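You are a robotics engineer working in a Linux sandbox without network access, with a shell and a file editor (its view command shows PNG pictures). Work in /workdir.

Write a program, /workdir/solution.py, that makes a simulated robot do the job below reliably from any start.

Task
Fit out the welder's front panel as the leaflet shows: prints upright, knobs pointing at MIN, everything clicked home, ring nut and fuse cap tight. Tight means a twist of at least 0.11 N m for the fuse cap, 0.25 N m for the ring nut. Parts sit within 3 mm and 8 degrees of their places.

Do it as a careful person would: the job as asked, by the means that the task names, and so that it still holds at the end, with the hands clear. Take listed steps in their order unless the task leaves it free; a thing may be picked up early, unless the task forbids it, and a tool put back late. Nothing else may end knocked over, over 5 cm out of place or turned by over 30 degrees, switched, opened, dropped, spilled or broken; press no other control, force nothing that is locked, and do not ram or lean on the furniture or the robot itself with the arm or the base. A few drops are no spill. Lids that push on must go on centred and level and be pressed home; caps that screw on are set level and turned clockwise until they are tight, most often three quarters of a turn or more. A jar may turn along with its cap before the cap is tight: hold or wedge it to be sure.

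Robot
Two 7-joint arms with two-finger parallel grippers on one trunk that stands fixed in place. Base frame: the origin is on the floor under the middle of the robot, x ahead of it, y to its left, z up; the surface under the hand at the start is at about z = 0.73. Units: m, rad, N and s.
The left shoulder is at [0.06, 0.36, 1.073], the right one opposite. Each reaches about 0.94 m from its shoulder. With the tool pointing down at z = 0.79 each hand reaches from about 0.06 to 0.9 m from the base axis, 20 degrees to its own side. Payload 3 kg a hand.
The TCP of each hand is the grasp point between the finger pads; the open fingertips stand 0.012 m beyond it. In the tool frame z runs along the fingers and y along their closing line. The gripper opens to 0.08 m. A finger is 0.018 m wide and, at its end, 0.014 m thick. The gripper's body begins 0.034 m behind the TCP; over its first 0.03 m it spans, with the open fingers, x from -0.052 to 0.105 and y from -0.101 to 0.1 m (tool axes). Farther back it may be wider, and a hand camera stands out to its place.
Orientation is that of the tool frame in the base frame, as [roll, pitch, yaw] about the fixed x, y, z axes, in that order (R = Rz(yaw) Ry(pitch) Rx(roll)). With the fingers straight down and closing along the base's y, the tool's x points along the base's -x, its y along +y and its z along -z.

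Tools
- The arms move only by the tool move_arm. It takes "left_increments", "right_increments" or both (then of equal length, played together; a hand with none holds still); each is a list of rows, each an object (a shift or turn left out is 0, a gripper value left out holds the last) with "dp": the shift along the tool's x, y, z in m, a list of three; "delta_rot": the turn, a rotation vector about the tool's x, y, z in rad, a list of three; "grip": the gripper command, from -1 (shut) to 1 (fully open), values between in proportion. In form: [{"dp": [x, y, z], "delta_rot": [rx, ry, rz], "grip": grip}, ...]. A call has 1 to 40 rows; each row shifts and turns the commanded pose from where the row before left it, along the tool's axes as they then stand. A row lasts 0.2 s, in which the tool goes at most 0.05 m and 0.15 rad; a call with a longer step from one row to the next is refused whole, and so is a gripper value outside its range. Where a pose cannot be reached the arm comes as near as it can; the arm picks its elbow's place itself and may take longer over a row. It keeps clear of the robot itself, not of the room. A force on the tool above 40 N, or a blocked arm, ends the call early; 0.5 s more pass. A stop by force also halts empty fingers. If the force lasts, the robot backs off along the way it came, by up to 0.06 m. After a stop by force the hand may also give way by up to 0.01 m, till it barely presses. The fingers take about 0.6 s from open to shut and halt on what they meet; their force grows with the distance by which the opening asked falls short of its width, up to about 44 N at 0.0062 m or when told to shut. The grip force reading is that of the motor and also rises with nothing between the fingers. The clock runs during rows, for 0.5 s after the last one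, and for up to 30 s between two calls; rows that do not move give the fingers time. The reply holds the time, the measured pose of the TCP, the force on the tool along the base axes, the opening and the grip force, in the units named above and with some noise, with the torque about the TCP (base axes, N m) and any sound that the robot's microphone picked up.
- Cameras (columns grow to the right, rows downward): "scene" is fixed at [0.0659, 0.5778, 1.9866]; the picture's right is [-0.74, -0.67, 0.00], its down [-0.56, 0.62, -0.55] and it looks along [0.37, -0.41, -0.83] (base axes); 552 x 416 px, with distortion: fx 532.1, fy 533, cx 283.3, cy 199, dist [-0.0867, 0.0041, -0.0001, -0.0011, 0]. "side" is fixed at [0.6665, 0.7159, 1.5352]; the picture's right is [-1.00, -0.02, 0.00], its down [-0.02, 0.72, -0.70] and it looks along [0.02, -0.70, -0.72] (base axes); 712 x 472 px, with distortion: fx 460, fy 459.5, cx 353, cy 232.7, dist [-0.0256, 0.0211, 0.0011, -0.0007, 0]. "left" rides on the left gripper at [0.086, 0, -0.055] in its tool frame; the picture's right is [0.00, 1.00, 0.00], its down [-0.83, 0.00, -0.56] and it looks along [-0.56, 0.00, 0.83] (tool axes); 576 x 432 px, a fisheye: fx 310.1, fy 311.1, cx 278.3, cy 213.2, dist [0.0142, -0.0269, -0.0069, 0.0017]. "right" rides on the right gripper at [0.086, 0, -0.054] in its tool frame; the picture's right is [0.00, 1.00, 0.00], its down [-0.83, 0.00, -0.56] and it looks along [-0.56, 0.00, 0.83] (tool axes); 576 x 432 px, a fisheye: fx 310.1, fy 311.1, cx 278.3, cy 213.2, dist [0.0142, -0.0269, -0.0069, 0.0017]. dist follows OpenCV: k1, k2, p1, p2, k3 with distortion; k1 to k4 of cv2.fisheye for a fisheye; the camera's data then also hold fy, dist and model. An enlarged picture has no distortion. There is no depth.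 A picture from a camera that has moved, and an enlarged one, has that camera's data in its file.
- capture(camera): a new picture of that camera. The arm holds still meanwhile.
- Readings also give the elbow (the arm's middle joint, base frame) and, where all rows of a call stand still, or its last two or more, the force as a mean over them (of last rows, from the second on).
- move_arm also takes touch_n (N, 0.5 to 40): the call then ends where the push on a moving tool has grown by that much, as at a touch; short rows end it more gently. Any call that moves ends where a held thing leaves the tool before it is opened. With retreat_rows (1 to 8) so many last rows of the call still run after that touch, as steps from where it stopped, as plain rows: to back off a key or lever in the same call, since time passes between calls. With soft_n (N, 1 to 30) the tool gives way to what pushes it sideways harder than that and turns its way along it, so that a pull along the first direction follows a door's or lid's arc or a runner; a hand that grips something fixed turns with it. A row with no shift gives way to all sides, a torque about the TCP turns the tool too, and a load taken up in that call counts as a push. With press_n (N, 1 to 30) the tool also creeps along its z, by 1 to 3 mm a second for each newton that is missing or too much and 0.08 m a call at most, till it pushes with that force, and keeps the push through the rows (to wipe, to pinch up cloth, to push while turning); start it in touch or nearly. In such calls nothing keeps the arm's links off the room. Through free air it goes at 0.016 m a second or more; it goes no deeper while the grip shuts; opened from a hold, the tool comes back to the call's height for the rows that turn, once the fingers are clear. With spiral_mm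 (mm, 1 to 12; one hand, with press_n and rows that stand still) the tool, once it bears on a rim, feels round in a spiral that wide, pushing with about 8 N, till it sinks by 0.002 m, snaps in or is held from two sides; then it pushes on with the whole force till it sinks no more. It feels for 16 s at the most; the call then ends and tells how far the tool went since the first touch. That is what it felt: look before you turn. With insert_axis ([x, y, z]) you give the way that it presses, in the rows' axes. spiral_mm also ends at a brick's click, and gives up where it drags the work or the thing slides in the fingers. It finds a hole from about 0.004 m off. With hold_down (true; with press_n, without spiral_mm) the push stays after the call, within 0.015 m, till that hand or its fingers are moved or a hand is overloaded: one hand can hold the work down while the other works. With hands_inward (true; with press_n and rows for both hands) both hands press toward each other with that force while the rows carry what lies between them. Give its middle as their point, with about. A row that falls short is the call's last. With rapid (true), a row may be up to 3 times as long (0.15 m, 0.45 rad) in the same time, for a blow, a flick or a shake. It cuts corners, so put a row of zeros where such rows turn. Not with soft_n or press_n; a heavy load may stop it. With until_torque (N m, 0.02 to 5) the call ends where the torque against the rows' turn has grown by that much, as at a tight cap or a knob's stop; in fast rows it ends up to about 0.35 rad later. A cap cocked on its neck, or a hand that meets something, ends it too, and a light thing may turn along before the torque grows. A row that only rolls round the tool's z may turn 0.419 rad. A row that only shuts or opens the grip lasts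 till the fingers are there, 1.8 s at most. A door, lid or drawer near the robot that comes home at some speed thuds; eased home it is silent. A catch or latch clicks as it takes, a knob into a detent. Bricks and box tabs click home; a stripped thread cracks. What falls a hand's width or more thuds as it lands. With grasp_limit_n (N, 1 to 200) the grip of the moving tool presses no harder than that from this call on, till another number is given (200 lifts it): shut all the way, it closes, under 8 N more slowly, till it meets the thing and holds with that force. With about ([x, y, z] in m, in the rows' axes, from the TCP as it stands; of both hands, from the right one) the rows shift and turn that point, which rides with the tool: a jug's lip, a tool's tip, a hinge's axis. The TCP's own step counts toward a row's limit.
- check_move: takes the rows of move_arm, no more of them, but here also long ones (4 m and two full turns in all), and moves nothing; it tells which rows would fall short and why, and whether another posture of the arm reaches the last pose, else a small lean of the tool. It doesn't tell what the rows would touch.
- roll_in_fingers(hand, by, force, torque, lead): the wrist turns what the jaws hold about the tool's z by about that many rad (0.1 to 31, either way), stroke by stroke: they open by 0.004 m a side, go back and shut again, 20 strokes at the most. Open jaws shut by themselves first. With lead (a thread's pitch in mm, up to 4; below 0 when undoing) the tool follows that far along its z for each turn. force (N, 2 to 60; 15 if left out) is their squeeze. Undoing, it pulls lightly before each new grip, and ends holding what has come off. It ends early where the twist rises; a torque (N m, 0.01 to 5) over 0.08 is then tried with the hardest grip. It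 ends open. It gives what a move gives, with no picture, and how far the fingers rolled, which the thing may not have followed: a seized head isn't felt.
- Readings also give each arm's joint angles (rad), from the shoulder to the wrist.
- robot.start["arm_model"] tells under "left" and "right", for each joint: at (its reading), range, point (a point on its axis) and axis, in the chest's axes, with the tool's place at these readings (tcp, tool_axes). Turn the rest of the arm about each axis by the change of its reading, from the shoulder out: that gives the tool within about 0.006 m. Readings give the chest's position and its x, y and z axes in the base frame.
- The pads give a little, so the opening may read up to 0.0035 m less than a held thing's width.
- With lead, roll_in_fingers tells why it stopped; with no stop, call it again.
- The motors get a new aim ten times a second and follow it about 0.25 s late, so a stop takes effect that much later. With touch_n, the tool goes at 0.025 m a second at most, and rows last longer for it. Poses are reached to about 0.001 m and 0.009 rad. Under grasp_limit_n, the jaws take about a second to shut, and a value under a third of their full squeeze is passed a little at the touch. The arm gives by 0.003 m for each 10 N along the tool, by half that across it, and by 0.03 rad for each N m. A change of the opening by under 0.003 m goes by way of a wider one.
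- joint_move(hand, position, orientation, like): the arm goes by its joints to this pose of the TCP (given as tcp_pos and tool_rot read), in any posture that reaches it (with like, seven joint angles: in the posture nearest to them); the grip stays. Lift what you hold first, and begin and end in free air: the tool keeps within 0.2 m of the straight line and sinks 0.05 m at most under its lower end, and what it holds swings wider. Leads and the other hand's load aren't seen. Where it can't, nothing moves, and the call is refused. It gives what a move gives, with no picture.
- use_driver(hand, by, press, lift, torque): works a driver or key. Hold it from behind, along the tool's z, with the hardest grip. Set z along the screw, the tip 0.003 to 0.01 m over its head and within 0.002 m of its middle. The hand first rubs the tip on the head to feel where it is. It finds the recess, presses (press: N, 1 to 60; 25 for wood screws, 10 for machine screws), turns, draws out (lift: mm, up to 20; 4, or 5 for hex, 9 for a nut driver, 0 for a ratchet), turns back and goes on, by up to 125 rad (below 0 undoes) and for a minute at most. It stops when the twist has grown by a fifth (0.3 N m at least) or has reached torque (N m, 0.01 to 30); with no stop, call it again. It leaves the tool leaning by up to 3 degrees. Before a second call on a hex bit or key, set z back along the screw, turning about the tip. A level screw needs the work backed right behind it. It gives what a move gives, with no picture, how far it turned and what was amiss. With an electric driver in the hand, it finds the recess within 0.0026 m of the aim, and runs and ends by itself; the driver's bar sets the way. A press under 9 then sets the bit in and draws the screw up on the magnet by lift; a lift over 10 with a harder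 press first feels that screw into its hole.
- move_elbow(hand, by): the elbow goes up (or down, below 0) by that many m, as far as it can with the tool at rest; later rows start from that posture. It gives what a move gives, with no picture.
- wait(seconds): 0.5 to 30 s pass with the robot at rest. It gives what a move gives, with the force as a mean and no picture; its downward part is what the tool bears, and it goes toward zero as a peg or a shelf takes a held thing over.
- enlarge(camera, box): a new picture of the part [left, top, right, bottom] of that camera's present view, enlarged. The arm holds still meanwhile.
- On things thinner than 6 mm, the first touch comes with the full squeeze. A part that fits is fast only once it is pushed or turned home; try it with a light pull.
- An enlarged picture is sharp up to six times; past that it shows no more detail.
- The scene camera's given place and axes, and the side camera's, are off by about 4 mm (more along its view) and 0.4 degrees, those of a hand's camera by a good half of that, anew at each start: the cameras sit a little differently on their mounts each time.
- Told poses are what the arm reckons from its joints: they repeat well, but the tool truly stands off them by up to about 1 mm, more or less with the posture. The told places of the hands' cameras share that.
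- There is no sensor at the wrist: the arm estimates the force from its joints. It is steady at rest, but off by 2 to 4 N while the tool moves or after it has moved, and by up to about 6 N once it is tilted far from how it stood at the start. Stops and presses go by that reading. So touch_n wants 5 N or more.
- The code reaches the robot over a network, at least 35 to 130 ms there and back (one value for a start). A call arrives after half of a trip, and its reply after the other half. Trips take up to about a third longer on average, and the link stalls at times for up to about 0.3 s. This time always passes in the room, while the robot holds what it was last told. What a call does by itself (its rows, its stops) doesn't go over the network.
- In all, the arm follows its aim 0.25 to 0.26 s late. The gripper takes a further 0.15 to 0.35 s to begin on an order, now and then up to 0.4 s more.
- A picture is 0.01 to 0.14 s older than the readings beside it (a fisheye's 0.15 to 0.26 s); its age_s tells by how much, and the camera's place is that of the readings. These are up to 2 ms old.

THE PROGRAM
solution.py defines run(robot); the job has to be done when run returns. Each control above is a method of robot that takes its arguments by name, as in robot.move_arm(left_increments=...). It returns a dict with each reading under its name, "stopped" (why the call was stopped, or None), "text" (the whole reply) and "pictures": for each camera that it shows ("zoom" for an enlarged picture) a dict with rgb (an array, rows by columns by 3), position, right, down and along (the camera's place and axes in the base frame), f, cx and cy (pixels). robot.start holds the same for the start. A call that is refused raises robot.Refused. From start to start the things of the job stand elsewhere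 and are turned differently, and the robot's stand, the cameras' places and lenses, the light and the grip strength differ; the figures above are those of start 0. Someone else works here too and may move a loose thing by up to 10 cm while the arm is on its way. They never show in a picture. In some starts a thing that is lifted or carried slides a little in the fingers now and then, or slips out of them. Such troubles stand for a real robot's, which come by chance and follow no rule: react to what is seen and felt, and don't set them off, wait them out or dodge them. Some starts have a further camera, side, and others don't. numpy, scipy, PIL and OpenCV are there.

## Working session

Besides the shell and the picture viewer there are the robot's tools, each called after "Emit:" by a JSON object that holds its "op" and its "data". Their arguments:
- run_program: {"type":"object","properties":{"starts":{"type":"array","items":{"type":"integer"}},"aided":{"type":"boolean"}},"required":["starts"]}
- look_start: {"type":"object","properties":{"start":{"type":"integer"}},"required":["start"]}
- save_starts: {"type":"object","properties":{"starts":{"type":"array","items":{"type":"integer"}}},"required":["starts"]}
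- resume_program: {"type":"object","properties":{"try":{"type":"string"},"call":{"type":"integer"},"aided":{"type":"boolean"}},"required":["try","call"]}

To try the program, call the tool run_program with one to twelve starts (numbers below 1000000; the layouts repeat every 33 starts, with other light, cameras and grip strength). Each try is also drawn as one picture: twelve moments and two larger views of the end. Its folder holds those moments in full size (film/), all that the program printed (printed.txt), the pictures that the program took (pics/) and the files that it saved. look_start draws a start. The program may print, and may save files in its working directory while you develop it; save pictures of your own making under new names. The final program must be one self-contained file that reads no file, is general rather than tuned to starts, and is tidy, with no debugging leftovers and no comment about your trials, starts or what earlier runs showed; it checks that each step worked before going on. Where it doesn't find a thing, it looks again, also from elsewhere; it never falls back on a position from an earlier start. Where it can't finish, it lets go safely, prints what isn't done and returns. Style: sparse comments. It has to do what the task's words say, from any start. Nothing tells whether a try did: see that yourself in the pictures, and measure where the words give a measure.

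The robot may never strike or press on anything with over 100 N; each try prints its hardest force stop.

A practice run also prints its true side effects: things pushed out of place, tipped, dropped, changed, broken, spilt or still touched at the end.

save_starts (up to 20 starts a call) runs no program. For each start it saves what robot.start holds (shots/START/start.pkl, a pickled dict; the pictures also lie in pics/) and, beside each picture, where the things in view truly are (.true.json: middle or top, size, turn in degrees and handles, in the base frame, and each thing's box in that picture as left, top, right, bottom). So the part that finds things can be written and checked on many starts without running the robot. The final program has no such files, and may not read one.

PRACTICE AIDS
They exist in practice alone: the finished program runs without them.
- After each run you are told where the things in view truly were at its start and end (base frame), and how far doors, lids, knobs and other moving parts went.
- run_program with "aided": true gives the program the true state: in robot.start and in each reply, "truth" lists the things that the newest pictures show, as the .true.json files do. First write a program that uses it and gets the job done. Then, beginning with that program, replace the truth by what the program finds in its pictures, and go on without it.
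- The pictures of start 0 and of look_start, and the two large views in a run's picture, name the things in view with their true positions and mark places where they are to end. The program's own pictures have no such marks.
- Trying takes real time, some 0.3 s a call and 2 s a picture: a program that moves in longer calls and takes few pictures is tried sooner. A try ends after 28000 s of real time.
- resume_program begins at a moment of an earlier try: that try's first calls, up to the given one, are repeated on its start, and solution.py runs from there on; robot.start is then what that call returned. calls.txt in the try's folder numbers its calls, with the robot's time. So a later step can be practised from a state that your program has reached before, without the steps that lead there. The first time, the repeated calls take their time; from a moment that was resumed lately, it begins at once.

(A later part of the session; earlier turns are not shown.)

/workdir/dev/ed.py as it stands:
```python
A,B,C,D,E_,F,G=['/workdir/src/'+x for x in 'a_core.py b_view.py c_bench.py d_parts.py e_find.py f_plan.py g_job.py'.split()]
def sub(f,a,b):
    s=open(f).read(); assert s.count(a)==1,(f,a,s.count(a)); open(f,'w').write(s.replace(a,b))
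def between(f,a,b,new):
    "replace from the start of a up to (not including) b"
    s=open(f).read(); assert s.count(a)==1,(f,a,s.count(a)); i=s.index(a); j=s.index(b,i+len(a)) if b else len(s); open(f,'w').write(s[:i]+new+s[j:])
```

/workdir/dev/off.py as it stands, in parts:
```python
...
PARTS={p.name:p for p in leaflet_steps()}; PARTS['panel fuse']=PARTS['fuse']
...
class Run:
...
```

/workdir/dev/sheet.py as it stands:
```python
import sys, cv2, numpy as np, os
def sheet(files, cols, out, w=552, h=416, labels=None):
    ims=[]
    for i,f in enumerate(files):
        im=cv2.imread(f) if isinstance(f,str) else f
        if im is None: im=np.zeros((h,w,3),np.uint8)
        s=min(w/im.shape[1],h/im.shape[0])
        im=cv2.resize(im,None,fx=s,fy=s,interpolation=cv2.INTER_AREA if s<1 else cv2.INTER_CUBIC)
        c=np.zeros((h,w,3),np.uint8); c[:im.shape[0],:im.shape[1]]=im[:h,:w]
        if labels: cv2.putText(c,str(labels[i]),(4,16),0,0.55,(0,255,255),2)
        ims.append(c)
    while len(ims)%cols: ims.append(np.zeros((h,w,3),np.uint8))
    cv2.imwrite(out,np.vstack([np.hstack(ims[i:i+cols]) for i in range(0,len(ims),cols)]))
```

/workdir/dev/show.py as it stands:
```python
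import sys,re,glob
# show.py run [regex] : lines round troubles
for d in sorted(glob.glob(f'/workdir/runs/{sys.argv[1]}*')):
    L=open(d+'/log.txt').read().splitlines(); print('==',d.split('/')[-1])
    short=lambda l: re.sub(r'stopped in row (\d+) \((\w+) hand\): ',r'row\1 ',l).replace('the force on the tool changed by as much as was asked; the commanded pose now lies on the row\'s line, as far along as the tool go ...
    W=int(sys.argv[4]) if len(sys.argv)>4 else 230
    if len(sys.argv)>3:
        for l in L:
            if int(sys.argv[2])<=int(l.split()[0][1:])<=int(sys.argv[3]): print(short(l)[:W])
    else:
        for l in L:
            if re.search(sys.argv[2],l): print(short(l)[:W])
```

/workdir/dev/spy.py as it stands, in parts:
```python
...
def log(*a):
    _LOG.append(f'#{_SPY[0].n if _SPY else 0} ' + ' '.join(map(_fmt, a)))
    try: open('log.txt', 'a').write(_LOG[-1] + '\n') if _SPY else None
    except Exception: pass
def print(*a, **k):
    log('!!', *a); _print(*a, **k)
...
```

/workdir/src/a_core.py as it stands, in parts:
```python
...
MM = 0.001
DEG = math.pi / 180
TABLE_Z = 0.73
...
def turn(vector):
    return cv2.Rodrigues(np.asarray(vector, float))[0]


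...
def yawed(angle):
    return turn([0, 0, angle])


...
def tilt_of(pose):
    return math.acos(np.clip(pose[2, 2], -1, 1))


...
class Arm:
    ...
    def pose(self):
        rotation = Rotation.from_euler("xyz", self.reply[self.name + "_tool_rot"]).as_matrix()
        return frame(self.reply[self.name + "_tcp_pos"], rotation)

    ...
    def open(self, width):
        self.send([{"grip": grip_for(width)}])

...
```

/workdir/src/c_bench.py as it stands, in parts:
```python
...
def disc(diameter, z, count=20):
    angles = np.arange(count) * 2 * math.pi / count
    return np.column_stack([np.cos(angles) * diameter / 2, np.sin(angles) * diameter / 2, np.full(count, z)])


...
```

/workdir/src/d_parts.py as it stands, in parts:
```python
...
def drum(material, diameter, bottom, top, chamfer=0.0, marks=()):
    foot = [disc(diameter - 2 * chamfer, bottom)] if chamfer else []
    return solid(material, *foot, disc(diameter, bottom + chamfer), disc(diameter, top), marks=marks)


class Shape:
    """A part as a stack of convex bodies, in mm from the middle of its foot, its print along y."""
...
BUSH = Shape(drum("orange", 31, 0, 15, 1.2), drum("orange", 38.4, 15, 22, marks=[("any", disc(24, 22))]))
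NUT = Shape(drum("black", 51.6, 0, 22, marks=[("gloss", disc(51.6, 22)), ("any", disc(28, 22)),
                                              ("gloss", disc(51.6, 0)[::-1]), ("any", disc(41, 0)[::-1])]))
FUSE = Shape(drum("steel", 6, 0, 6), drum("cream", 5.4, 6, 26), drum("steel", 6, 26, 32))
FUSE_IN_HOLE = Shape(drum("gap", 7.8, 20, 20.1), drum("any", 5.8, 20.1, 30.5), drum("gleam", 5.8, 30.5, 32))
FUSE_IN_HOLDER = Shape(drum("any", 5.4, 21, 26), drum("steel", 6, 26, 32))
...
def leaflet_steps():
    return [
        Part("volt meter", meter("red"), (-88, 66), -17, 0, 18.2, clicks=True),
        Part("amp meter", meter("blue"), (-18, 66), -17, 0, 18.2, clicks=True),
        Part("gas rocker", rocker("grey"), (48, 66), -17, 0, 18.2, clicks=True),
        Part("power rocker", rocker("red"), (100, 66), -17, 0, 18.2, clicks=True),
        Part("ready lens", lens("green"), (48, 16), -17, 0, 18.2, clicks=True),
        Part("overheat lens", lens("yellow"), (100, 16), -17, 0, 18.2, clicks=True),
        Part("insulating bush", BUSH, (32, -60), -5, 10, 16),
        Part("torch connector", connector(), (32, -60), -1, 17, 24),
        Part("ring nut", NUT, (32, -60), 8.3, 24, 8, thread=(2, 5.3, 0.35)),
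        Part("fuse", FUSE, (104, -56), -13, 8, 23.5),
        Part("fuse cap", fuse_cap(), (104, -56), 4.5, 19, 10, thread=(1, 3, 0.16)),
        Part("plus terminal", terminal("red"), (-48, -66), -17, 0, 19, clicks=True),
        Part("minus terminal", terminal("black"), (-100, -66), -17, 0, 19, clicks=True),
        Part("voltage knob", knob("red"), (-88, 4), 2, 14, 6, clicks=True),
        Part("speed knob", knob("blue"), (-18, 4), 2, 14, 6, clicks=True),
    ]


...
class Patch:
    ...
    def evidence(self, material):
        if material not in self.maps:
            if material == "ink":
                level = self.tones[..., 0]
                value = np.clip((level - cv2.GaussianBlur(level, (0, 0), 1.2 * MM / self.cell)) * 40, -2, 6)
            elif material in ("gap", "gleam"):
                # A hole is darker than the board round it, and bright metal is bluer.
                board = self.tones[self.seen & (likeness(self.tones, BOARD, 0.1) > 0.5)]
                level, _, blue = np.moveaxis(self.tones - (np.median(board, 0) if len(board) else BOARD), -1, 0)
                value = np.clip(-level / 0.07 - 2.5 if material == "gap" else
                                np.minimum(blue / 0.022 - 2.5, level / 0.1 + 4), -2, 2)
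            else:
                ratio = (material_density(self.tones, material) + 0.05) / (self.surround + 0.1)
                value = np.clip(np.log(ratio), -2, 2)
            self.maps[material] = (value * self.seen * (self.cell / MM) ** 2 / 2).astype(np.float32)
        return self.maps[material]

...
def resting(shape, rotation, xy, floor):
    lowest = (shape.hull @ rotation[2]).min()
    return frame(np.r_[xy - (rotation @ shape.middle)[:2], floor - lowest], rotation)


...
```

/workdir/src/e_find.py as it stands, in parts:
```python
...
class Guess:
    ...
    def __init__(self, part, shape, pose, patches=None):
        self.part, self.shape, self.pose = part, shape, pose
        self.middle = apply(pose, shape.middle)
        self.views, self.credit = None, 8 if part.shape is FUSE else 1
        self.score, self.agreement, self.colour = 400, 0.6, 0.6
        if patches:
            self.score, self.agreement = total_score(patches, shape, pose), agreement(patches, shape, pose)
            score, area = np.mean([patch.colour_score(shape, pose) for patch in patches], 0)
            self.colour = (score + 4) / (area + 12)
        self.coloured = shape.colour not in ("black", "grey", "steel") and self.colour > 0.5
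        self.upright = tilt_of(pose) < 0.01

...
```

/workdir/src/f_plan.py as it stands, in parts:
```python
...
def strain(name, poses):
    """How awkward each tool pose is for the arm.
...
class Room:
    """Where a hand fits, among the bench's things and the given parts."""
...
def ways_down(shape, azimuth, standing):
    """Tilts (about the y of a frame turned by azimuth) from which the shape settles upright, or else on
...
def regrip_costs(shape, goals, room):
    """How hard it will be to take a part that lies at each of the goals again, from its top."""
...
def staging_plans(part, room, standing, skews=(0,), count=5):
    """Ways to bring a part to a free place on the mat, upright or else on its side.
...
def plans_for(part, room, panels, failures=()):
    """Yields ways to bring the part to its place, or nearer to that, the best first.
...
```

View /workdir/view/a.png

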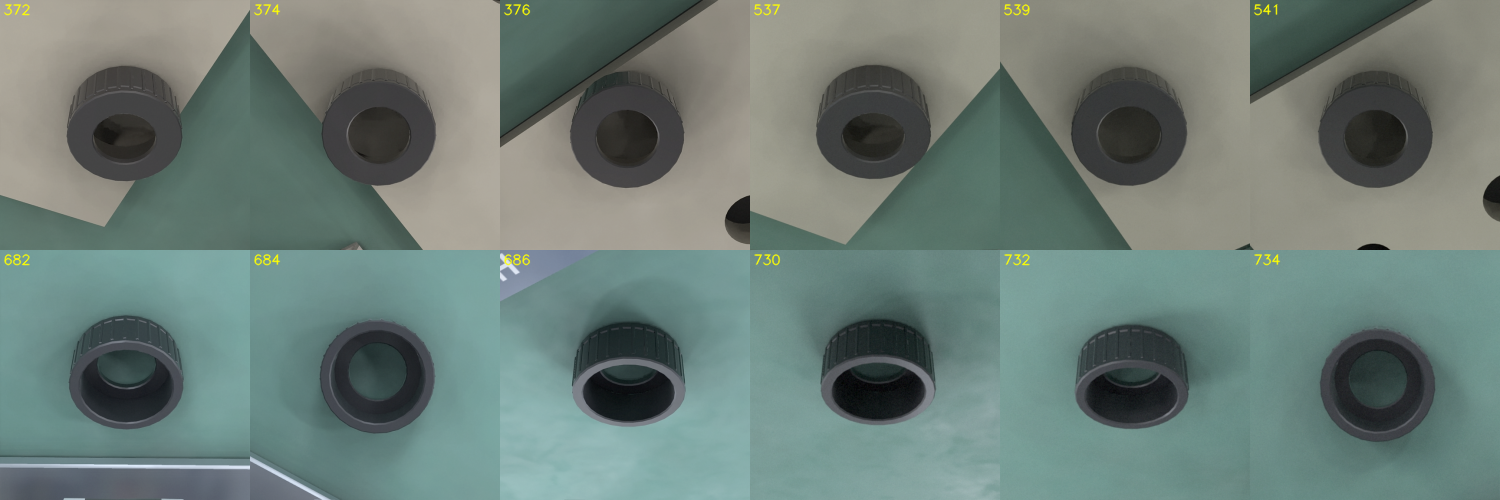

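```bash
cd /workdir; export OMP_NUM_THREADS=1; cat > /tmp/e1.py <<'E'
exec(open('/workdir/dev/ed.py').read())
between(D,'NUT = Shape(','FUSE = Shape(','''NUT = Shape(drum("black", 51.6, 0, 22, marks=[
    *((name, disc(size, 22)) for name, size in (("gloss", 51.6), ("edge", 30), ("any", 26))),
    *((name, disc(size, 0)[::-1]) for name, size in (("gloss", 51.6), ("edge", 43), ("black", 39), ("any", 28)))]))
''')
sub(D,'''            elif material in ("gap", "gleam"):
''','''            elif material == "edge":
                level = cv2.GaussianBlur(self.tones[..., 0], (0, 0), 0.5 * MM / self.cell)
                value = np.clip(np.hypot(*np.gradient(level)) * 30 * MM / self.cell - 1.5, -2, 5)
            elif material in ("gap", "gleam"):
''')
E
cat dev/ed.py; python3 /tmp/e1.py; grep -n -A4 '^NUT' src/d_parts.py
(timeout 550 python3 dev/reg.py '02[35]' 'ring nut' 0 > /tmp/r0.txt 2>&1 &) ; timeout 550 python3 dev/reg.py '02[35]' 'ring nut' 1 > /tmp/r1.txt 2>&1; sleep 20; cat /tmp/r0.txt /tmp/r1.txt | cut -d'|' -f1,2 | sed 's/ring nut//' | cut -c1-120
```

```text
A,B,C,D,E_,F,G=['/workdir/src/'+x for x in 'a_core.py b_view.py c_bench.py d_parts.py e_find.py f_plan.py g_job.py'.split()]
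def sub(f,a,b):
    s=open(f).read(); assert s.count(a)==1,(f,a,s.count(a)); open(f,'w').write(s.replace(a,b))
def between(f,a,b,new):
    "replace from the start of a up to (not including) b"
    s=open(f).read(); assert s.count(a)==1,(f,a,s.count(a)); i=s.index(a); j=s.index(b,i+len(a)) if b else len(s); open(f,'w').write(s[:i]+new+s[j:])
142:NUT = Shape(drum("black", 51.6, 0, 22, marks=[
143-    *((name, disc(size, 22)) for name, size in (("gloss", 51.6), ("edge", 30), ("any", 26))),
144-    *((name, disc(size, 0)[::-1]) for name, size in (("gloss", 51.6), ("edge", 43), ("black", 39), ("any", 28)))]))
145-FUSE = Shape(drum("steel", 6, 0, 6), drum("cream", 5.4, 6, 26), drum("steel", 6, 26, 32))
146-FUSE_IN_HOLE = Shape(drum("gap", 7.8, 20, 20.1), drum("any", 5.8, 20.1, 30.5), drum("gleam", 5.8, 30.5, 32))
ok  023_start101 357  | 94/80/w7590 e-0.4,0.1 
ok  023_start101 380  | 108/93/w11143 e-0.1,0.9 
ok  023_start105 327  | 93/79/w7362 e0.2,-0.0 
ok  023_start105 336  | 92/80/w7312 e0.3,0.1 
ok  023_start105 359  | 108/96/w11395 e1.7,1.0 
ok  023_start118 376  | 96/53/w4572 e0.3,0.1 ; 85/89/w1795 e0.3,0.6 T46/0 
ok  023_start123 386  | 90/78/w6875 e-0.7,-1.2 
ok  023_start123 409  | 106/87/w10512 e-0.1,-0.7 
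ok  023_start126 345  | 100/78/w8189 e-0.1,0.1 ; 83/94/w813 e1.0,-0.4 T135/0 
ok  023_start131 336  | 98/82/w8117 e-0.6,-0.5 
ok  023_start131 358  | 106/95/w11498 e2.2,0.4 
ok  025_start135 440  | 94/84/w7967 e0.4,0.2 
ok  025_start135 471  | 93/84/w7872 e-0.1,-0.7 
ok  025_start135 494  | 104/96/w11311 e0.2,-0.6 
ok  025_start140 565  | 94/77/w7431 e0.6,0.7 
ok  025_start140 592  | 78/88/w2035 e-0.8,-0.3 T17/17 ; 78/88/w2032 e-0.9,-0.2 T17/17 
ok  025_start144 730  | 87/68/w5648 e0.0,-0.4 
ok  025_start144 775  | 108/92/w10947 e-1.5,0.0 
ok  025_start157 541  | 94/45/w3788 e-0.5,0.4 ; 84/89/w1656 e-0.6,0.9 T46/0 
ok  025_start160 573  | 98/72/w7305 e-1.1,-0.3 ; 81/91/w727 e-0.1,-1.3 T131/0 
ok  025_start163 405  | 92/72/w6631 e0.5,-0.1 
ok  025_start163 429  | 106/89/w10323 e0.6,-1.0 
ok  023_start104 339  | 94/78/w7407 e-0.5,1.1 
ok  023_start104 358  | 106/95/w11610 e-0.5,0.4 
ok  023_start110 319  | 99/81/w8369 e0.2,-0.9 
ok  023_start110 332  | 102/86/w9290 e0.2,-0.7 
ok  023_start122 312  | 96/79/w7805 e0.2,0.6 
ok  023_start122 333  | 108/92/w11662 e-0.8,-0.2 
ok  023_start125 310  | 101/82/w8836 e1.4,-0.5 
ok  023_start128 329  | 90/78/w6824 e0.5,0.3 
ok  023_start128 338  | 86/78/w6207 e0.5,0.1 
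ok  023_start128 360  | 106/87/w10309 e1.4,0.4 
ok  /023_start99 320  | 91/77/w6937 e-0.3,-0.2 
ok  /023_start99 343  | 108/92/w11093 e-1.6,-2.0 
ok  025_start143 447  | 90/77/w6677 e-0.8,1.2 
ok  025_start143 458  | 86/81/w6538 e-1.1,0.9 
ok  025_start143 469  | 88/78/w6486 e-0.9,1.0 
ok  025_start158 689  | 93/79/w7399 e0.1,1.2 
ok  025_start158 704  | 88/78/w6650 e-0.1,1.3 
ok  025_start158 738  | 93/79/w7361 e-0.4,0.7 
ok  025_start158 749  | 89/76/w6541 e-0.6,0.9 
ok  025_start158 776  | 47/65/w1031 e-1.1,-1.4 T90/90 ; 47/65/w992 e-1.2,-1.4 T90/90 
ok  025_start158 796  | 108/93/w11596 e-1.6,-1.3 
ok  025_start162 504  | 99/84/w8927 e-0.1,0.4 
ok  025_start162 518  | 99/85/w8944 e-0.1,0.4 
ok  025_start162 541  | 108/88/w10403 e0.6,1.1 
ok  025_start164 629  | 95/78/w7542 e0.2,0.1 
ok  025_start164 640  | 93/78/w7284 e0.1,-0.2 
ok  025_start164 652  | 94/81/w7738 e0.1,0.1 
ok  025_start164 686  | 104/82/w5735 e0.3,1.0 T179/180 ; 104/82/w5702 e0.4,1.0 T179/180 
ok  025_start164 734  | 101/79/w5534 e2.6,-0.1 T179/180 ; 101/79/w5492 e2.6,-0.1 T179/180 
ok  025_start164 787  | 103/81/w5915 e1.9,0.5 T179/180 ; 102/81/w5837 e1.9,0.4 T179/180 
```

```bash
cd /workdir; export OMP_NUM_THREADS=1; cat > /tmp/e1.py <<'E'
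exec(open('/workdir/dev/ed.py').read())
sub(E_,'''            self.colour = (score + 4) / (area + 12)
''','''            self.colour = self.agreement if shape.colour == "black" else (score + 4) / (area + 12)
''')
E
python3 /tmp/e1.py
(timeout 550 python3 dev/reg.py '02[35]' 'cap|minus' 0 > /tmp/r0.txt 2>&1 &) ; timeout 550 python3 dev/reg.py '02[35]' 'cap|minus' 1 > /tmp/r1.txt 2>&1; sleep 20; cat /tmp/r0.txt /tmp/r1.txt | grep -c ^ok;  cat /tmp/r0.txt /tmp/r1.txt | grep -v ^ok | cut -c1-200; cat /tmp/r0.txt | head -12 | cut -c1-200
```

```text
70
ok  023_start101 446 fuse cap | 92/92/w2521 e0.3,-0.3 y0.2 ; 84/84/w774 e0.3,-0.4 T179/0 | was 91/87/w2326 e0.2,-0.2 y1.3
ok  023_start101 499 minus terminal | 70/94/w2581 e-0.2,0.5 | was 71/94/w2629 e-0.1,0.4
ok  023_start105 426 fuse cap | 90/90/w2145 e-0.0,-0.5 y1.5 ; 82/82/w715 e0.1,-0.6 T179/0 | was 88/84/w1931 e0.0,-0.5 y0.6
ok  023_start105 478 minus terminal | 78/92/w3148 e-0.1,1.0 | was 79/93/w3209 e-0.1,0.8
ok  023_start118 438 fuse cap | 94/94/w2680 e0.8,0.2 y0.4 ; 85/85/w777 e-0.0,0.1 T179/0 | was 92/87/w2399 e0.8,0.3 y0.9
ok  023_start118 491 minus terminal | 74/95/w2878 e-1.0,-1.8 | was 76/94/w3030 e-1.0,-1.8
ok  023_start123 476 fuse cap | 88/88/w2273 e-0.2,-0.6 y0.4 ; 79/79/w586 e-0.6,-0.7 T178/0 | was 86/82/w2041 e-0.2,-0.7 y-0.1
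ok  023_start123 526 minus terminal | 77/96/w2911 e0.2,0.5 | was 76/96/w2829 e0.3,0.5
ok  023_start126 406 fuse cap | 94/94/w2522 e0.4,0.2 y0.8 ; 82/82/w542 e0.6,0.0 T178/0 | was 92/86/w2251 e0.6,0.3 y0.4
ok  023_start126 459 minus terminal | 82/89/w3328 e1.2,0.2 | was 85/88/w3524 e1.0,0.1
ok  023_start131 424 fuse cap | 91/91/w2414 e0.6,-0.4 y0.8 ; 80/80/w615 e-0.1,-0.1 T179/0 | was 88/83/w2090 e0.5,-0.5 y1.3
ok  023_start131 477 minus terminal | 87/91/w3221 e1.4,0.9 | was 87/90/w3207 e1.5,0.9
```

```bash
cd /workdir; python3 dev/show.py 025_start163 '!!|DROP|minus' | tail -45 | cut -c1-210
```

```text
== 025_start163
#108 DROP amp meter [0.6505 0.2019 0.8647]
#108 !! the amp meter slipped out of the fingers
#148 inspect gas rocker right 3 [gas rocker:95/93/w5201 e1.0,0.6 y0.5, gas rocker:77/-24/w220 e0.9,0.4,z-2.2 T179/0, minus terminal:75/33/w61 FAR@0.414,0.265 T161/0]
#309 !! the fingers missed the insulating bush
#429 inspect ring nut left 3 [ring nut:88/88/w6606 e0.7,-1.0, minus terminal:64/33/w5 FAR@0.456,-0.075 T134/0, minus terminal:64/33/w5 FAR@0.458,-0.080 T124/0]
#509 DROP fuse cap [0.5737 -0.2395 0.864]
#509 !! the fuse cap slipped out of the fingers
#576 inspect minus terminal left 2 [minus terminal:64/86/w1969 e0.1,-0.9]
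#577 plan minus terminal left final 0.3 pitch 0 at [0.0 0.0 31.0] w 31 open 43 rel 43 goal [0.5939 0.0295 0.7534] tilt 0
#587 !! the minus terminal slipped out of the fingers
#643 inspect minus terminal left 3 [minus terminal:94/33/w944 e-0.1,-1.2 T180/180, minus terminal:94/33/w938 e-0.1,-1.2 T180/180]
#646 plan minus terminal right stage 23.6 pitch 180 at [-0.1 0.0 11.0] w 31 open 43 rel 43 goal [0.4499 -0 0.7601] tilt 180
#668 inspect minus terminal left 3 [minus terminal:93/33/w1105 FAR@0.450,0.000 T179/180, minus terminal:93/33/w1099 FAR@0.450,0.000 T179/180, minus terminal:31/-4/w0 FAR@0.451,0.004 T0/180]
#669 plan minus terminal left stage 23.6 pitch 179 at [-0.1 -0.0 11.0] w 31 open 43 rel 43 goal [0.4498 0.0001 0.7602] tilt 179
#688 inspect minus terminal left 3 [minus terminal:93/33/w1117 e-0.5,-0.9 T179/180, minus terminal:93/33/w1108 e-0.5,-1.0 T179/180, minus terminal:31/-2/w0 e-0.5,2.6 T0/180]
#689 plan minus terminal left stage 23.5 pitch 179 at [0.1 0.1 11.0] w 31 open 43 rel 43 goal [0.4497 0.0001 0.7603] tilt 179
#708 inspect minus terminal left 3 [minus terminal:94/33/w1148 e0.3,-1.0 T179/180, minus terminal:94/33/w1142 e0.3,-0.9 T180/180, minus terminal:32/-3/w0 e0.6,3.0 T0/180]
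#709 plan minus terminal left stage 23.6 pitch 179 at [-0.1 0.0 11.0] w 31 open 43 rel 43 goal [0.4498 -0.0001 0.7602] tilt 179
#731 inspect minus terminal right 3 [minus terminal:94/33/w1145 e0.8,1.1 T179/180, minus terminal:93/33/w1140 e0.8,1.0 T179/180, minus terminal:33/-5/w1 e0.8,-2.6 T0/180]
#736 plan minus terminal left stage 23.5 pitch 179 at [-0.1 -0.0 11.0] w 31 open 43 rel 43 goal [0.4499 0.0001 0.7602] tilt 179
#754 inspect minus terminal left 3 [minus terminal:94/33/w1136 e0.1,-0.9 T180/180, minus terminal:94/33/w1135 e0.0,-1.0 T180/180, minus terminal:32/-3/w0 e0.1,3.0 T0/180]
#755 plan minus terminal left stage 23.6 pitch 180 at [0.0 0.0 11.0] w 31 open 43 rel 43 goal [0.4499 0 0.7601] tilt 180
#777 inspect minus terminal right 3 [minus terminal:93/33/w1126 e0.6,0.2 T180/180, minus terminal:93/33/w1124 e0.5,0.2 T179/180, minus terminal:32/-4/w0 e0.8,-3.4 T0/180]
#782 plan minus terminal right stage 23.6 pitch 180 at [-0.0 -0.0 11.0] w 31 open 43 rel 43 goal [0.4499 0 0.7601] tilt 180
#804 inspect minus terminal left 3 [minus terminal:93/33/w1118 e0.9,-0.6 T179/180, minus terminal:93/33/w1114 e0.9,-0.6 T179/180, minus terminal:32/-3/w0 e1.0,3.4 T0/180]
#805 plan minus terminal left stage 23.5 pitch 179 at [0.1 0.0 11.0] w 31 open 43 rel 43 goal [0.4499 0.0001 0.7602] tilt 179
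#828 inspect minus terminal right 3 [minus terminal:92/33/w1103 e0.3,0.5 T179/180, minus terminal:92/33/w1099 e0.4,0.4 T179/180, minus terminal:32/-2/w0 e-0.5,-2.5 T0/180]
#833 plan minus terminal right stage 23.6 pitch 179 at [0.1 -0.1 11.0] w 31 open 43 rel 43 goal [0.4498 -0.0001 0.7602] tilt 179
#847 !! not done: the minus terminal
#903 !! not done: minus terminal
```

```bash
cd /workdir; export OMP_NUM_THREADS=1; cat > /tmp/a3.py <<'E'
exec(open('/workdir/dev/off.py').read())
import time
R=Run('025_start163')
room=Room(R.B,[])
for name in ['volt meter','gas rocker','ready lens','insulating bush','torch connector','ring nut','fuse cap','minus terminal','voltage knob']:
    part=PARTS[name]
    tilts=np.arange(70,111)*DEG
    rest=abs(ways_down(part.shape,0,False)[2][0])/DEG
    for tilt in (180,rest):
        out=[]
        for xy,yaw in (((.45,0),0),((.45,0),100),((.5,-.3),200)):
            part.pose=resting(part.shape,yawed(yaw*DEG)@turn([0,tilt*DEG,0]),np.array(xy),TABLE_Z)
            t0=time.time(); p=next(plans_for(part,room,R.panels),None)
            out.append('none' if p is None else f'{p.cost:.1f} ->T{tilt_of(p.goal)/DEG:.0f} lean {np.arccos(-(part.pose@p.grip)[2,2])/DEG:.0f}/{np.arccos(-(p.goal@p.hold)[2,2])/DEG:.0f} w{p.width*1000:.0f} {time.time()-t0:.0f}s')
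        print(name,f'T{tilt:.0f}',' | '.join(out),flush=True)
E
python3 /tmp/a3.py
```

```text
volt meter T180 23.6 ->T180 lean 0/0 w49 22s | 23.6 ->T180 lean 0/0 w30 2s | 23.0 ->T87 lean 25/68 w26 1s
volt meter T82 5.0 ->T15 lean 37/30 w30 0s | 5.2 ->T20 lean 32/30 w30 0s | 7.0 ->T10 lean 42/30 w30 0s
gas rocker T180 23.6 ->T180 lean 0/0 w25 9s | 22.6 ->T94 lean 55/31 w28 2s | 24.7 ->T99 lean 50/31 w28 1s
gas rocker T84 7.9 ->T15 lean 39/30 w32 0s | 7.5 ->T5 lean 49/30 w32 0s | 9.8 ->T10 lean 14/60 w32 0s
ready lens T180 23.6 ->T180 lean 0/0 w16 3s | 23.6 ->T180 lean 0/0 w16 3s | 23.8 ->T180 lean 0/0 w16 2s
ready lens T82 15.6 ->T82 lean nan/nan w16 2s | 12.3 ->T0 lean 52/30 w16 0s | 12.4 ->T5 lean 22/55 w16 0s
insulating bush T180 23.6 ->T180 lean 0/0 w38 4s | 23.6 ->T180 lean 0/0 w38 2s | 23.9 ->T180 lean 0/0 w38 2s
insulating bush T75 6.0 ->T15 lean 5/55 w38 0s | 6.4 ->T5 lean 46/25 w38 0s | 10.0 ->T15 lean 20/55 w38 0s
torch connector T180 23.5 ->T180 lean 0/0 w35 4s | 23.5 ->T180 lean 0/0 w35 3s | 23.8 ->T180 lean 0/0 w36 2s
torch connector T70 5.8 ->T5 lean 0/65 w26 0s | 5.7 ->T0 lean 40/30 w26 0s | 6.7 ->T5 lean 20/45 w26 0s
ring nut T180 20.9 ->T100 lean 50/30 w52 4s | 20.9 ->T100 lean 50/30 w52 2s | 20.9 ->T100 lean 20/60 w52 2s
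ring nut T90 6.3 ->T20 lean 40/30 w52 0s | 5.6 ->T30 lean 30/30 w52 0s | 8.3 ->T25 lean 14/55 w52 0s
fuse cap T180 21.6 ->T105 lean 50/25 w22 3s | 21.6 ->T105 lean 50/25 w22 2s | 20.7 ->T100 lean 30/50 w22 1s
fuse cap T90 14.6 ->T90 lean 0/0 w23 2s | 8.8 ->T20 lean 10/60 w22 0s | 8.7 ->T15 lean 20/55 w22 0s
minus terminal T180 23.6 ->T180 lean 0/0 w31 4s | 23.6 ->T180 lean 0/0 w31 3s | 23.8 ->T180 lean 0/0 w31 2s
minus terminal T74 5.1 ->T10 lean 34/30 w31 0s | 6.4 ->T0 lean 54/20 w31 0s | 7.4 ->T5 lean 14/55 w31 0s
voltage knob T180 21.7 ->T104 lean 50/26 w29 3s | 21.7 ->T104 lean 50/26 w29 2s | 20.1 ->T109 lean 20/51 w29 2s
voltage knob T99 11.8 ->T30 lean 39/30 w24 0s | 9.7 ->T20 lean 49/30 w24 0s | 11.7 ->T20 lean 19/60 w24 0s/tmp/a3.py:14: RuntimeWarning: invalid value encountered in arccos
  out.append('none' if p is None else f'{p.cost:.1f} ->T{tilt_of(p.goal)/DEG:.0f} lean {np.arccos(-(part.pose@p.grip)[2,2])/DEG:.0f}/{np.arccos(-(p.goal@p.hold)[2,2])/DEG:.0f} w{p.width*1000:.0f} {time.time()-t0:.0f}s')
```

```bash
cd /workdir; export OMP_NUM_THREADS=1; cat > /tmp/a3.py <<'E'
exec(open('/workdir/dev/off.py').read())
import time
R=Run('025_start163')
room=Room(R.B,[])
pinching_plans=lambda *a: []
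for name in ['volt meter','gas rocker','ready lens','insulating bush','torch connector','minus terminal']:
    part=PARTS[name]
    rest=abs(ways_down(part.shape,0,False)[2][0])/DEG
    for tilt in (180,rest) if 'lens' in name else (180,):
        out=[]
        for xy,yaw in (((.45,0),0),((.45,0),100),((.5,-.3),200),((.45,0),180)):
            part.pose=resting(part.shape,yawed(yaw*DEG)@turn([0,tilt*DEG,0]),np.array(xy),TABLE_Z)
            t0=time.time(); p=next(plans_for(part,room,R.panels),None)
            out.append('none' if p is None else f'{p.cost:.1f} ->T{tilt_of(p.goal)/DEG:.0f} lean {np.arccos(-(part.pose@p.grip)[2,2])/DEG:.0f}/{np.arccos(-(p.goal@p.hold)[2,2])/DEG:.0f} w{p.width*1000:.0f} at {p.hold[:3,3]*1000}')
        print(name,f'T{tilt:.0f}',' | '.join(out),flush=True)
E
python3 /tmp/a3.py 2>&1 | grep -v Warn;  python3 dev/show.py 025_start158 '!!|DROP|lens' | head -40 | cut -c1-170
```

```text
volt meter T180 25.7 ->T97 lean 55/28 w44 at [0. 4. 0.] | 25.6 ->T92 lean 55/33 w26 at [-4.  0.  0.] | 23.0 ->T87 lean 25/68 w26 at [-16.   0.   0.] | 26.4 ->T97 lean 15/68 w26 at [-8.  0.  0.]
gas rocker T180 25.8 ->T99 lean 50/31 w21 at [-0. -8.  0.] | 22.6 ->T94 lean 55/31 w28 at [-12.   0.  -2.] | 24.7 ->T99 lean 50/31 w28 at [-12.   0.  -2.] | 25.8 ->T99 lean 50/31 w21 at [0. 8. 0.]
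ready lens T180 29.7 ->T97 lean 30/53 w12 at [-5.142  6.128 -2.   ] | 29.7 ->T97 lean 30/53 w12 at [-5.142 -6.128 -2.   ] | 25.2 ->T97 lean 30/53 w12 at [-5.142 -6.128  0.   ] | 29.7 ->T97 lean 30/53 w12 at [ 5.142 -6.128 -2.   ]
ready lens T82 15.9 ->T82 lean 2/2 w16 at [-8.  0. 22.] | 12.3 ->T0 lean 52/30 w16 at [-8.  0. 26.] | 12.4 ->T5 lean 22/55 w16 at [-8.  0. 22.] | 11.5 ->T5 lean 22/55 w16 at [-8.  0. 22.]
insulating bush T180 29.6 ->T90 lean 60/30 w31 at [ 0.695 -3.939 -8.   ] | 29.6 ->T90 lean 60/30 w31 at [-4.  0. -8.] | 27.9 ->T90 lean 30/60 w31 at [-5.142 -6.128 -4.   ] | 29.6 ->T90 lean 60/30 w31 at [-0.695  3.939 -8.   ]
torch connector T180 43.3 ->T85 lean 40/55 w23 at [-2.     3.464 -6.   ] | 43.3 ->T85 lean 40/55 w23 at [ 3.759 -1.368 -6.   ] | 43.2 ->T85 lean 40/55 w23 at [ 2.    -3.464 -6.   ] | 43.3 ->T85 lean 40/55 w23 at [ 2.    -3.464 -6.   ]
minus terminal T180 33.7 ->T89 lean 60/31 w22 at [ 2.736 -7.518 -2.   ] | 33.7 ->T89 lean 60/31 w22 at [ 6.928  4.    -2.   ] | 35.4 ->T89 lean 60/31 w22 at [-7.878 -1.389  0.   ] | 33.7 ->T89 lean 60/31 w22 at [-2.736  7.518 -2.   ]
== 025_start158
#183 inspect ready lens right 2 [ready lens:51/90/w506 e0.0,0.8]
#184 plan ready lens right final 0.2 pitch 0 at [0.0 0.0 30.2] w 16 open 28 rel 28 goal [0.6759 -0.0171 0.7539] tilt 0
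#200 DROP ready lens [0.637 -0.0184 0.8648]
#200 !! the ready lens slipped out of the fingers
#268 inspect ready lens right 3 [ready lens:63/81/w483 e0.2,1.0 T80/80, ready lens:63/81/w475 e0.1,1.0 T80/80]
#275 plan ready lens left stage 16.3 pitch 80 at [0.0 8.0 26.0] w 16 open 28 rel 28 goal [0.4357 0.0038 0.7358] tilt 82
#294 inspect ready lens left 3 [ready lens:75/60/w482 e-0.9,-1.9 T79/80, ready lens:74/60/w480 e-0.9,-1.9 T79/80, overheat lens:45/-32/w4 FAR@0.450,-0.001 T79/0]
#295 plan ready lens left stage 15.6 pitch 79 at [0.2 6.9 16.4] w 31 open 43 rel 43 goal [0.4358 -0.004 0.7357] tilt 79
#313 inspect ready lens left 3 [ready lens:76/70/w587 e-1.4,-1.8 T80/80, ready lens:76/69/w584 e-1.4,-1.8 T79/80, overheat lens:40/-32/w1 FAR@0.449,0.000 T79/0]
#314 plan ready lens left stage 15.5 pitch 80 at [0.9 6.8 16.3] w 31 open 43 rel 43 goal [0.4358 -0.004 0.7356] tilt 80
#338 inspect ready lens right 3 [ready lens:73/65/w499 e-0.2,0.7 T78/80, ready lens:73/65/w489 e-0.2,0.7 T78/80, overheat lens:42/-33/w3 FAR@0.450,0.002 T78/0]
#346 plan ready lens left stage 15.5 pitch 78 at [-0.8 6.8 16.4] w 31 open 43 rel 43 goal [0.4359 -0.0042 0.7356] tilt 78
#366 inspect ready lens left 3 [ready lens:77/70/w595 e-1.6,-1.3 T79/80, ready lens:77/69/w583 e-1.6,-1.3 T79/80, overheat lens:41/-32/w2 FAR@0.449,-0.001 T79/0]
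#367 plan ready lens left stage 15.6 pitch 79 at [0.3 6.9 16.4] w 31 open 43 rel 43 goal [0.4358 -0.0038 0.7357] tilt 79
#385 inspect ready lens left 3 [ready lens:77/71/w607 e-1.3,-1.1,z1.0 T79/80, ready lens:77/71/w604 e-1.3,-1.1 T79/80, overheat lens:40/-32/w1 FAR@0.449,0.001 T80/0]
#387 plan ready lens right stage 15.5 pitch 79 at [0.3 6.9 16.3] w 31 open 43 rel 43 goal [0.4358 0.0041 0.7357] tilt 79
#412 inspect ready lens right 3 [ready lens:70/61/w441 e-0.9,0.6 T78/80, ready lens:70/61/w441 e-0.8,0.6 T79/80, overheat lens:36/-33/w1 FAR@0.450,0.001 T79/0]
#413 plan ready lens right stage 15.5 pitch 78 at [0.3 6.8 16.4] w 31 open 43 rel 43 goal [0.4359 0.0043 0.7356] tilt 78
#434 inspect ready lens right 3 [ready lens:70/60/w425 e-0.3,0.6 T79/80, ready lens:70/59/w416 e-0.3,0.6 T78/80, overheat lens:36/-33/w1 FAR@0.451,-0.000 T79/0]
#435 plan ready lens right stage 15.5 pitch 79 at [-0.0 6.9 16.4] w 31 open 43 rel 43 goal [0.4359 0.0042 0.7356] tilt 79
#461 inspect ready lens left 3 [ready lens:75/64/w520 e-1.3,-1.4 T79/80, ready lens:75/64/w519 e-1.3,-1.4 T79/80, overheat lens:45/-32/w4 FAR@0.449,-0.001 T79/0]
#464 plan ready lens right stage 15.5 pitch 79 at [0.2 6.9 16.4] w 31 open 43 rel 43 goal [0.4359 0.0042 0.7357] tilt 79
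#481 !! not done: the ready lens
#486 inspect overheat lens right 2 [overheat lens:59/94/w656 e0.1,0.9]
#487 plan overheat lens right final 0.2 pitch 0 at [0.0 0.0 30.2] w 16 open 28 rel 28 goal [0.676 -0.0691 0.7539] tilt 0
#503 in hand overheat lens [[-1.142 -1.222 0.2999], tilt, 0, yaw, 71]
#509 mounted overheat lens
#579 !! the torch connector slipped out of the fingers
#693 !! the ring nut has moved
#716 !! the ring nut slipped out of the fingers
#742 !! the ring nut has moved
#880 !! the fuse cap has moved
#1052 !! not done: ready lens
```

```bash
cd /workdir; export OMP_NUM_THREADS=1; cat > /tmp/a3.py <<'E'
exec(open('/workdir/dev/off.py').read())
import time
R=Run('025_start163')
room=Room(R.B,[])
for name in ['ready lens','fuse cap','voltage knob','minus terminal']:
    part=PARTS[name]
    rest=abs(ways_down(part.shape,0,False)[2][0])/DEG
    for yaw in range(0,181,30):
        part.pose=resting(part.shape,yawed(yaw*DEG)@turn([0,rest*DEG,0]),np.array([.45,0]),TABLE_Z)
        P=sorted(staging_plans(part,room,True),key=lambda p:p.cost)[:3]
        print(name,yaw,f'regrip {regrip_costs(part.shape,[part.pose],room)[0]:.1f}',' | '.join(f'{p.cost:.1f} {p.hand[0]} ->T{tilt_of(p.goal)/DEG:.0f} lean {np.arccos(-(part.pose@p.grip)[2,2])/DEG:.0f}/{np.arccos(-(p.goal@p.hold)[2,2])/DEG:.0f} s{strain(p.hand,(part.pose@p.grip)[None])[0]:.1f}/{strain(p.hand,(p.goal@p.hold)[None])[0]:.1f}' for p in P),flush=True)
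E
python3 /tmp/a3.py 2>&1 | grep -v Warn
```

```text
ready lens 0 regrip 0.2 
ready lens 30 regrip 4.0 
ready lens 60 regrip 15.0 
ready lens 90 regrip 10.2 17.8 r ->T0 lean 52/30 s0.2/0.4 | 20.2 l ->T5 lean 22/55 s3.1/0.4
ready lens 120 regrip 0.6 12.6 r ->T0 lean 52/30 s0.6/0.4
ready lens 150 regrip 2.0 14.4 r ->T0 lean 52/30 s2.5/0.4
ready lens 180 regrip 15.0 11.5 l ->T5 lean 22/55 s4.3/0.4 | 11.5 r ->T5 lean 22/55 s4.3/0.4
fuse cap 0 regrip 0.2 17.3 l ->T20 lean 40/30 s0.2/0.4 | 17.3 r ->T20 lean 40/30 s0.2/0.4
fuse cap 30 regrip 4.0 20.8 r ->T20 lean 40/30 s0.0/0.4 | 21.2 l ->T20 lean 10/60 s0.1/0.5 | 21.3 l ->T20 lean 40/30 s0.5/0.4
fuse cap 60 regrip 15.0 12.2 l ->T20 lean 10/60 s0.1/0.5 | 13.5 r ->T20 lean 10/60 s1.4/0.5
fuse cap 90 regrip 10.2 12.5 l ->T20 lean 10/60 s0.4/0.5 | 17.7 r ->T10 lean 50/30 s0.2/0.4
fuse cap 120 regrip 0.6 8.2 r ->T20 lean 40/30 s0.5/0.4 | 17.6 l ->T20 lean 10/60 s1.0/0.3
fuse cap 150 regrip 2.0 9.4 r ->T20 lean 40/30 s1.8/0.4 | 17.6 r ->T20 lean 10/60 s1.0/0.3 | 17.7 l ->T20 lean 10/60 s1.1/0.3
fuse cap 180 regrip 15.0 17.3 l ->T20 lean 10/60 s0.7/0.3 | 17.3 r ->T20 lean 10/60 s0.7/0.3
voltage knob 0 regrip 0.2 11.8 l ->T30 lean 39/30 s0.2/0.4 | 11.8 r ->T30 lean 39/30 s0.2/0.4 | 27.6 l ->T30 lean 9/60 s0.2/0.3
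voltage knob 30 regrip 4.0 15.8 l ->T30 lean 9/60 s0.1/0.5 | 16.2 r ->T30 lean 9/60 s0.5/0.5
voltage knob 60 regrip 15.0 12.8 l ->T30 lean 9/60 s0.1/0.5 | 14.1 r ->T30 lean 9/60 s1.4/0.5
voltage knob 90 regrip 10.2 18.6 r ->T20 lean 49/30 s0.2/0.4 | 18.8 l ->T30 lean 9/60 s0.3/0.3
voltage knob 120 regrip 0.5 9.0 r ->T20 lean 49/30 s0.6/0.4 | 18.1 l ->T30 lean 9/60 s0.8/0.3
voltage knob 150 regrip 1.9 9.2 r ->T25 lean 19/55 s2.2/0.4 | 9.3 r ->T30 lean 39/30 s1.7/0.4 | 18.1 l ->T30 lean 9/60 s0.8/0.3
voltage knob 180 regrip 15.0 17.9 l ->T30 lean 9/60 s0.6/0.3 | 17.9 r ->T30 lean 9/60 s0.6/0.3
minus terminal 0 regrip 0.2 5.1 l ->T10 lean 34/30 s0.1/0.4 | 5.1 r ->T10 lean 34/30 s0.1/0.4 | 10.6 l ->T10 lean 4/60 s0.1/0.5
minus terminal 30 regrip 1.0 6.0 r ->T10 lean 35/30 s0.0/0.4 | 6.5 l ->T10 lean 4/60 s0.0/0.5 | 7.3 l ->T0 lean 45/30 s0.6/0.4
minus terminal 60 regrip 15.0 6.5 l ->T10 lean 4/60 s0.0/0.5 | 6.9 r ->T10 lean 35/30 s0.1/0.4 | 7.1 r ->T5 lean 14/55 s1.4/0.4
minus terminal 90 regrip 10.2 6.2 r ->T10 lean 35/30 s0.2/0.4 | 6.5 l ->T10 lean 4/60 s0.0/0.5 | 15.1 r ->T0 lean 54/20 s0.2/0.3
minus terminal 120 regrip 0.5 6.3 r ->T0 lean 44/30 s0.6/0.4 | 6.5 l ->T10 lean 4/60 s0.0/0.5 | 7.5 r ->T15 lean 24/35 s0.3/0.4
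minus terminal 150 regrip 1.9 6.4 r ->T10 lean 34/30 s1.4/0.4 | 6.5 l ->T10 lean 4/60 s0.1/0.5 | 6.9 r ->T5 lean 26/45 s1.9/0.2
minus terminal 180 regrip 15.0 6.6 l ->T10 lean 4/60 s0.1/0.5 | 6.6 r ->T10 lean 4/60 s0.1/0.5 | 7.7 r ->T5 lean 26/45 s2.6/0.2
```

```bash
cd /workdir; python3 dev/show.py 025_start140 '!!|DROP|lens|grip|put down|held' | sed -n '1,200p' | awk -F'[# ]' '$2>200 && $2<480' | cut -c1-200; python3 dev/show.py '02[0-5]' 'plan .* lens .* stage' | grep -v '^==' | grep -v 'tilt [6-9][0-9]' | cut -c1-150
```

```text
#208 insert 3 [0.5148 0.6312 1.02] snap 23.7 [0.1, 1.6, -2.4] row10 it sank and bears again, or is held from two sides;
#223 grip 31.1 of 31.6 [0.3, 0.8, 0.4]
#226 put down [0 0 0.2] None
#247 grip 24.1 of 24.6 [1.2, 0.2, -0.9]
#258 insert 3 [0.5793 -0.1809 -0.6234] snap 24.1 [1, 1.2, 1.8] row10 it sank and bears again, or is held from two sides;
#266 inspect ready lens right 2 [ready lens:46/81/w297 e1.0,1.0]
#267 plan ready lens right final 0.2 pitch 0 at [0.0 0.0 30.2] w 16 open 28 rel 28 goal [0.6764 -0.1172 0.7543] tilt 0
#276 grip 15.9 of 16.3 [0.5, -1.6, -1.1]
#281 DROP ready lens [0.7149 -0.1789 0.8661]
#281 !! the ready lens slipped out of the fingers
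#298 inspect ready lens right 3 [ready lens:58/78/w382 e0.1,0.2,z1.6 T80/80, ready lens:58/79/w380 e0.0,0.3,z1.6 T80/80]
#299 plan ready lens right stage 17.8 pitch 80 at [-1.4 7.9 22.0] w 16 open 23 rel 28 goal [0.3866 -0.0329 0.7357] tilt 82
#308 grip 15.5 of 16.5 [0.7, 0.2, -0.1]
#312 put down [-0.0092 -0.739 0.7918] None
#320 inspect ready lens right 3 [ready lens:80/75/w707 e0.6,0.1,z1.1 T79/80, ready lens:80/75/w703 e0.6,0.1,z1.0 T80/80, overheat lens:51/-31/w7 FAR@0.394,-0.021 T80/0]
#321 plan ready lens right stage 10.4 pitch 30 at [1.4 7.9 22.0] w 16 open 20 rel 28 goal [0.3953 -0.0203 0.7304] tilt 5
#330 grip 15.9 of 16.5 [2.9, -2, -0.6]
#333 put down [-0.1 -0.4 1.4] None
#339 inspect ready lens right 2 [ready lens:48/77/w351 e0.2,1.1]
#340 plan ready lens right final 0.2 pitch 0 at [0.0 0.0 30.2] w 16 open 28 rel 28 goal [0.6764 -0.1172 0.7543] tilt 0
#347 grip 15.5 of 16.3 [-0.3, 0.4, -1.9]
#349   . move_arm None row11 the held thing left the tool [[0.678, -0.119, 0.846]]
#350 !! the ready lens slipped out of the fingers
#354 inspect ready lens right 2 []
#412 inspect ready lens right 3 [ready lens:72/61/w460 e0.8,-0.1,z1.4 T79/80, ready lens:72/61/w453 e0.9,-0.1,z1.4 T79/80]
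#417 plan ready lens left stage 15.8 pitch 80 at [0.0 8.0 22.0] w 16 open 28 rel 28 goal [0.3902 -0.0057 0.7358] tilt 82
#425 grip 15.5 of 16.5 [0.3, 0.8, -1]
#427   . move_arm thud row13 the held thing left the tool [[0.396, -0.026, 0.786]]
#428 !! the ready lens slipped out of the fingers
#428 !! not done: the ready lens
#434 inspect overheat lens right 2 [overheat lens:62/93/w570 e1.1,0.2]
#435 plan overheat lens right final 0.2 pitch 0 at [0.0 0.0 30.2] w 16 open 28 rel 28 goal [0.6765 -0.1692 0.7543] tilt 0
#441 grip 15.5 of 16.3 [1.5, -0.8, -0.6]
#448 in hand overheat lens [[-0.2875 -0.0612 -0.0001], tilt, 0, yaw, -73]
#453 insert 3 [0.0792 -0.1041 -0.0234] snap 15.5 [1.9, -0.3, 0.2] row10 it sank and bears again, or is held from two sides;
#455 mounted overheat lens
#472 grip 37.7 of 38.0 [0.4, -0.9, 0.8]
#477 DROP insulating bush [0.4849 -0.3504 0.8643]
#477 !! the insulating bush slipped out of the fingersTraceback (most recent call last):
  File "/workdir/dev/show.py", line 4, in <module>
    L=open(d+'/log.txt').read().splitlines(); print('==',d.split('/')[-1])
      ~~~~^^^^^^^^^^^^^^
FileNotFoundError: [Errno 2] No such file or directory: '/workdir/runs/022_start79/log.txt'
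```

```bash
cd /workdir; for d in runs/0{19,2[0-5]}_*; do [ -f $d/log.txt ] || continue; python3 - "$d" <<'E'
import sys,re
L=open(sys.argv[1]+'/log.txt').read().splitlines()
out=[]
for i,l in enumerate(L):
    if 'slipped' in l and not any('DROP' in x for x in L[max(i-3,0):i]):
        pos=re.findall(r'\[\[.*\]\]',L[i-1])
        g=[x for x in L[max(i-8,0):i] if ' grip ' in x]; p=[x for x in L[max(i-12,0):i] if ' plan ' in x]
        out.append(f"{l.split(' slipped')[0].replace('!! the ','')} {pos} {g[-1].split('[')[0] if g else ''} {'stage' if p and 'stage' in p[-1] else 'final'}")
if out: print(sys.argv[1][5:],len([l for l in L if ' grip ' in l]),'grips;',' || '.join(out))
E
done; ls -d runs/0{19,2[0-5]}_* | wc -l
```

```text
023_start128 21 grips; #545 speed knob ['[[0.386, 0.003, 0.865]]'] #542 grip 28.4 of 28.6  stage
025_start135 21 grips; #452 ring nut ['[[0.74, -0.36, 0.816]]'] #450 grip 51.5 of 51.6  stage
025_start140 26 grips; #81 volt meter ['[[0.728, 0.015, 0.845]]'] #78 grip 28.9 of 30.0  final || #350 ready lens ['[[0.678, -0.119, 0.846]]'] #347 grip 15.5 of 16.3  final || #428 ready lens ['[[0.396, -0.026, 0.786]]'] #425 grip 15.5 of 16.5  stage
025_start157 36 grips; #188 gas rocker ['[[0.526, -0.044, 0.865]]'] #185 grip 24.0 of 24.6  final || #388 insulating bush ['[[0.645, -0.335, 0.865]]'] #385 grip 37.8 of 38.0  final
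025_start158 29 grips; #579 torch connector [] #578 grip 25.5 of 25.5  final || #716 ring nut ['[[0.712, -0.273, 0.814]]'] #714 grip 49.9 of 51.6  stage
025_start163 29 grips; #587 minus terminal ['[[0.56, 0.031, 0.864]]'] #584 grip 31.0 of 31.1  final
025_start164 28 grips; #1279 minus terminal ['[[0.904, 0.357, 0.808]]'] #1277 grip 31.3 of 31.4  final
28
```

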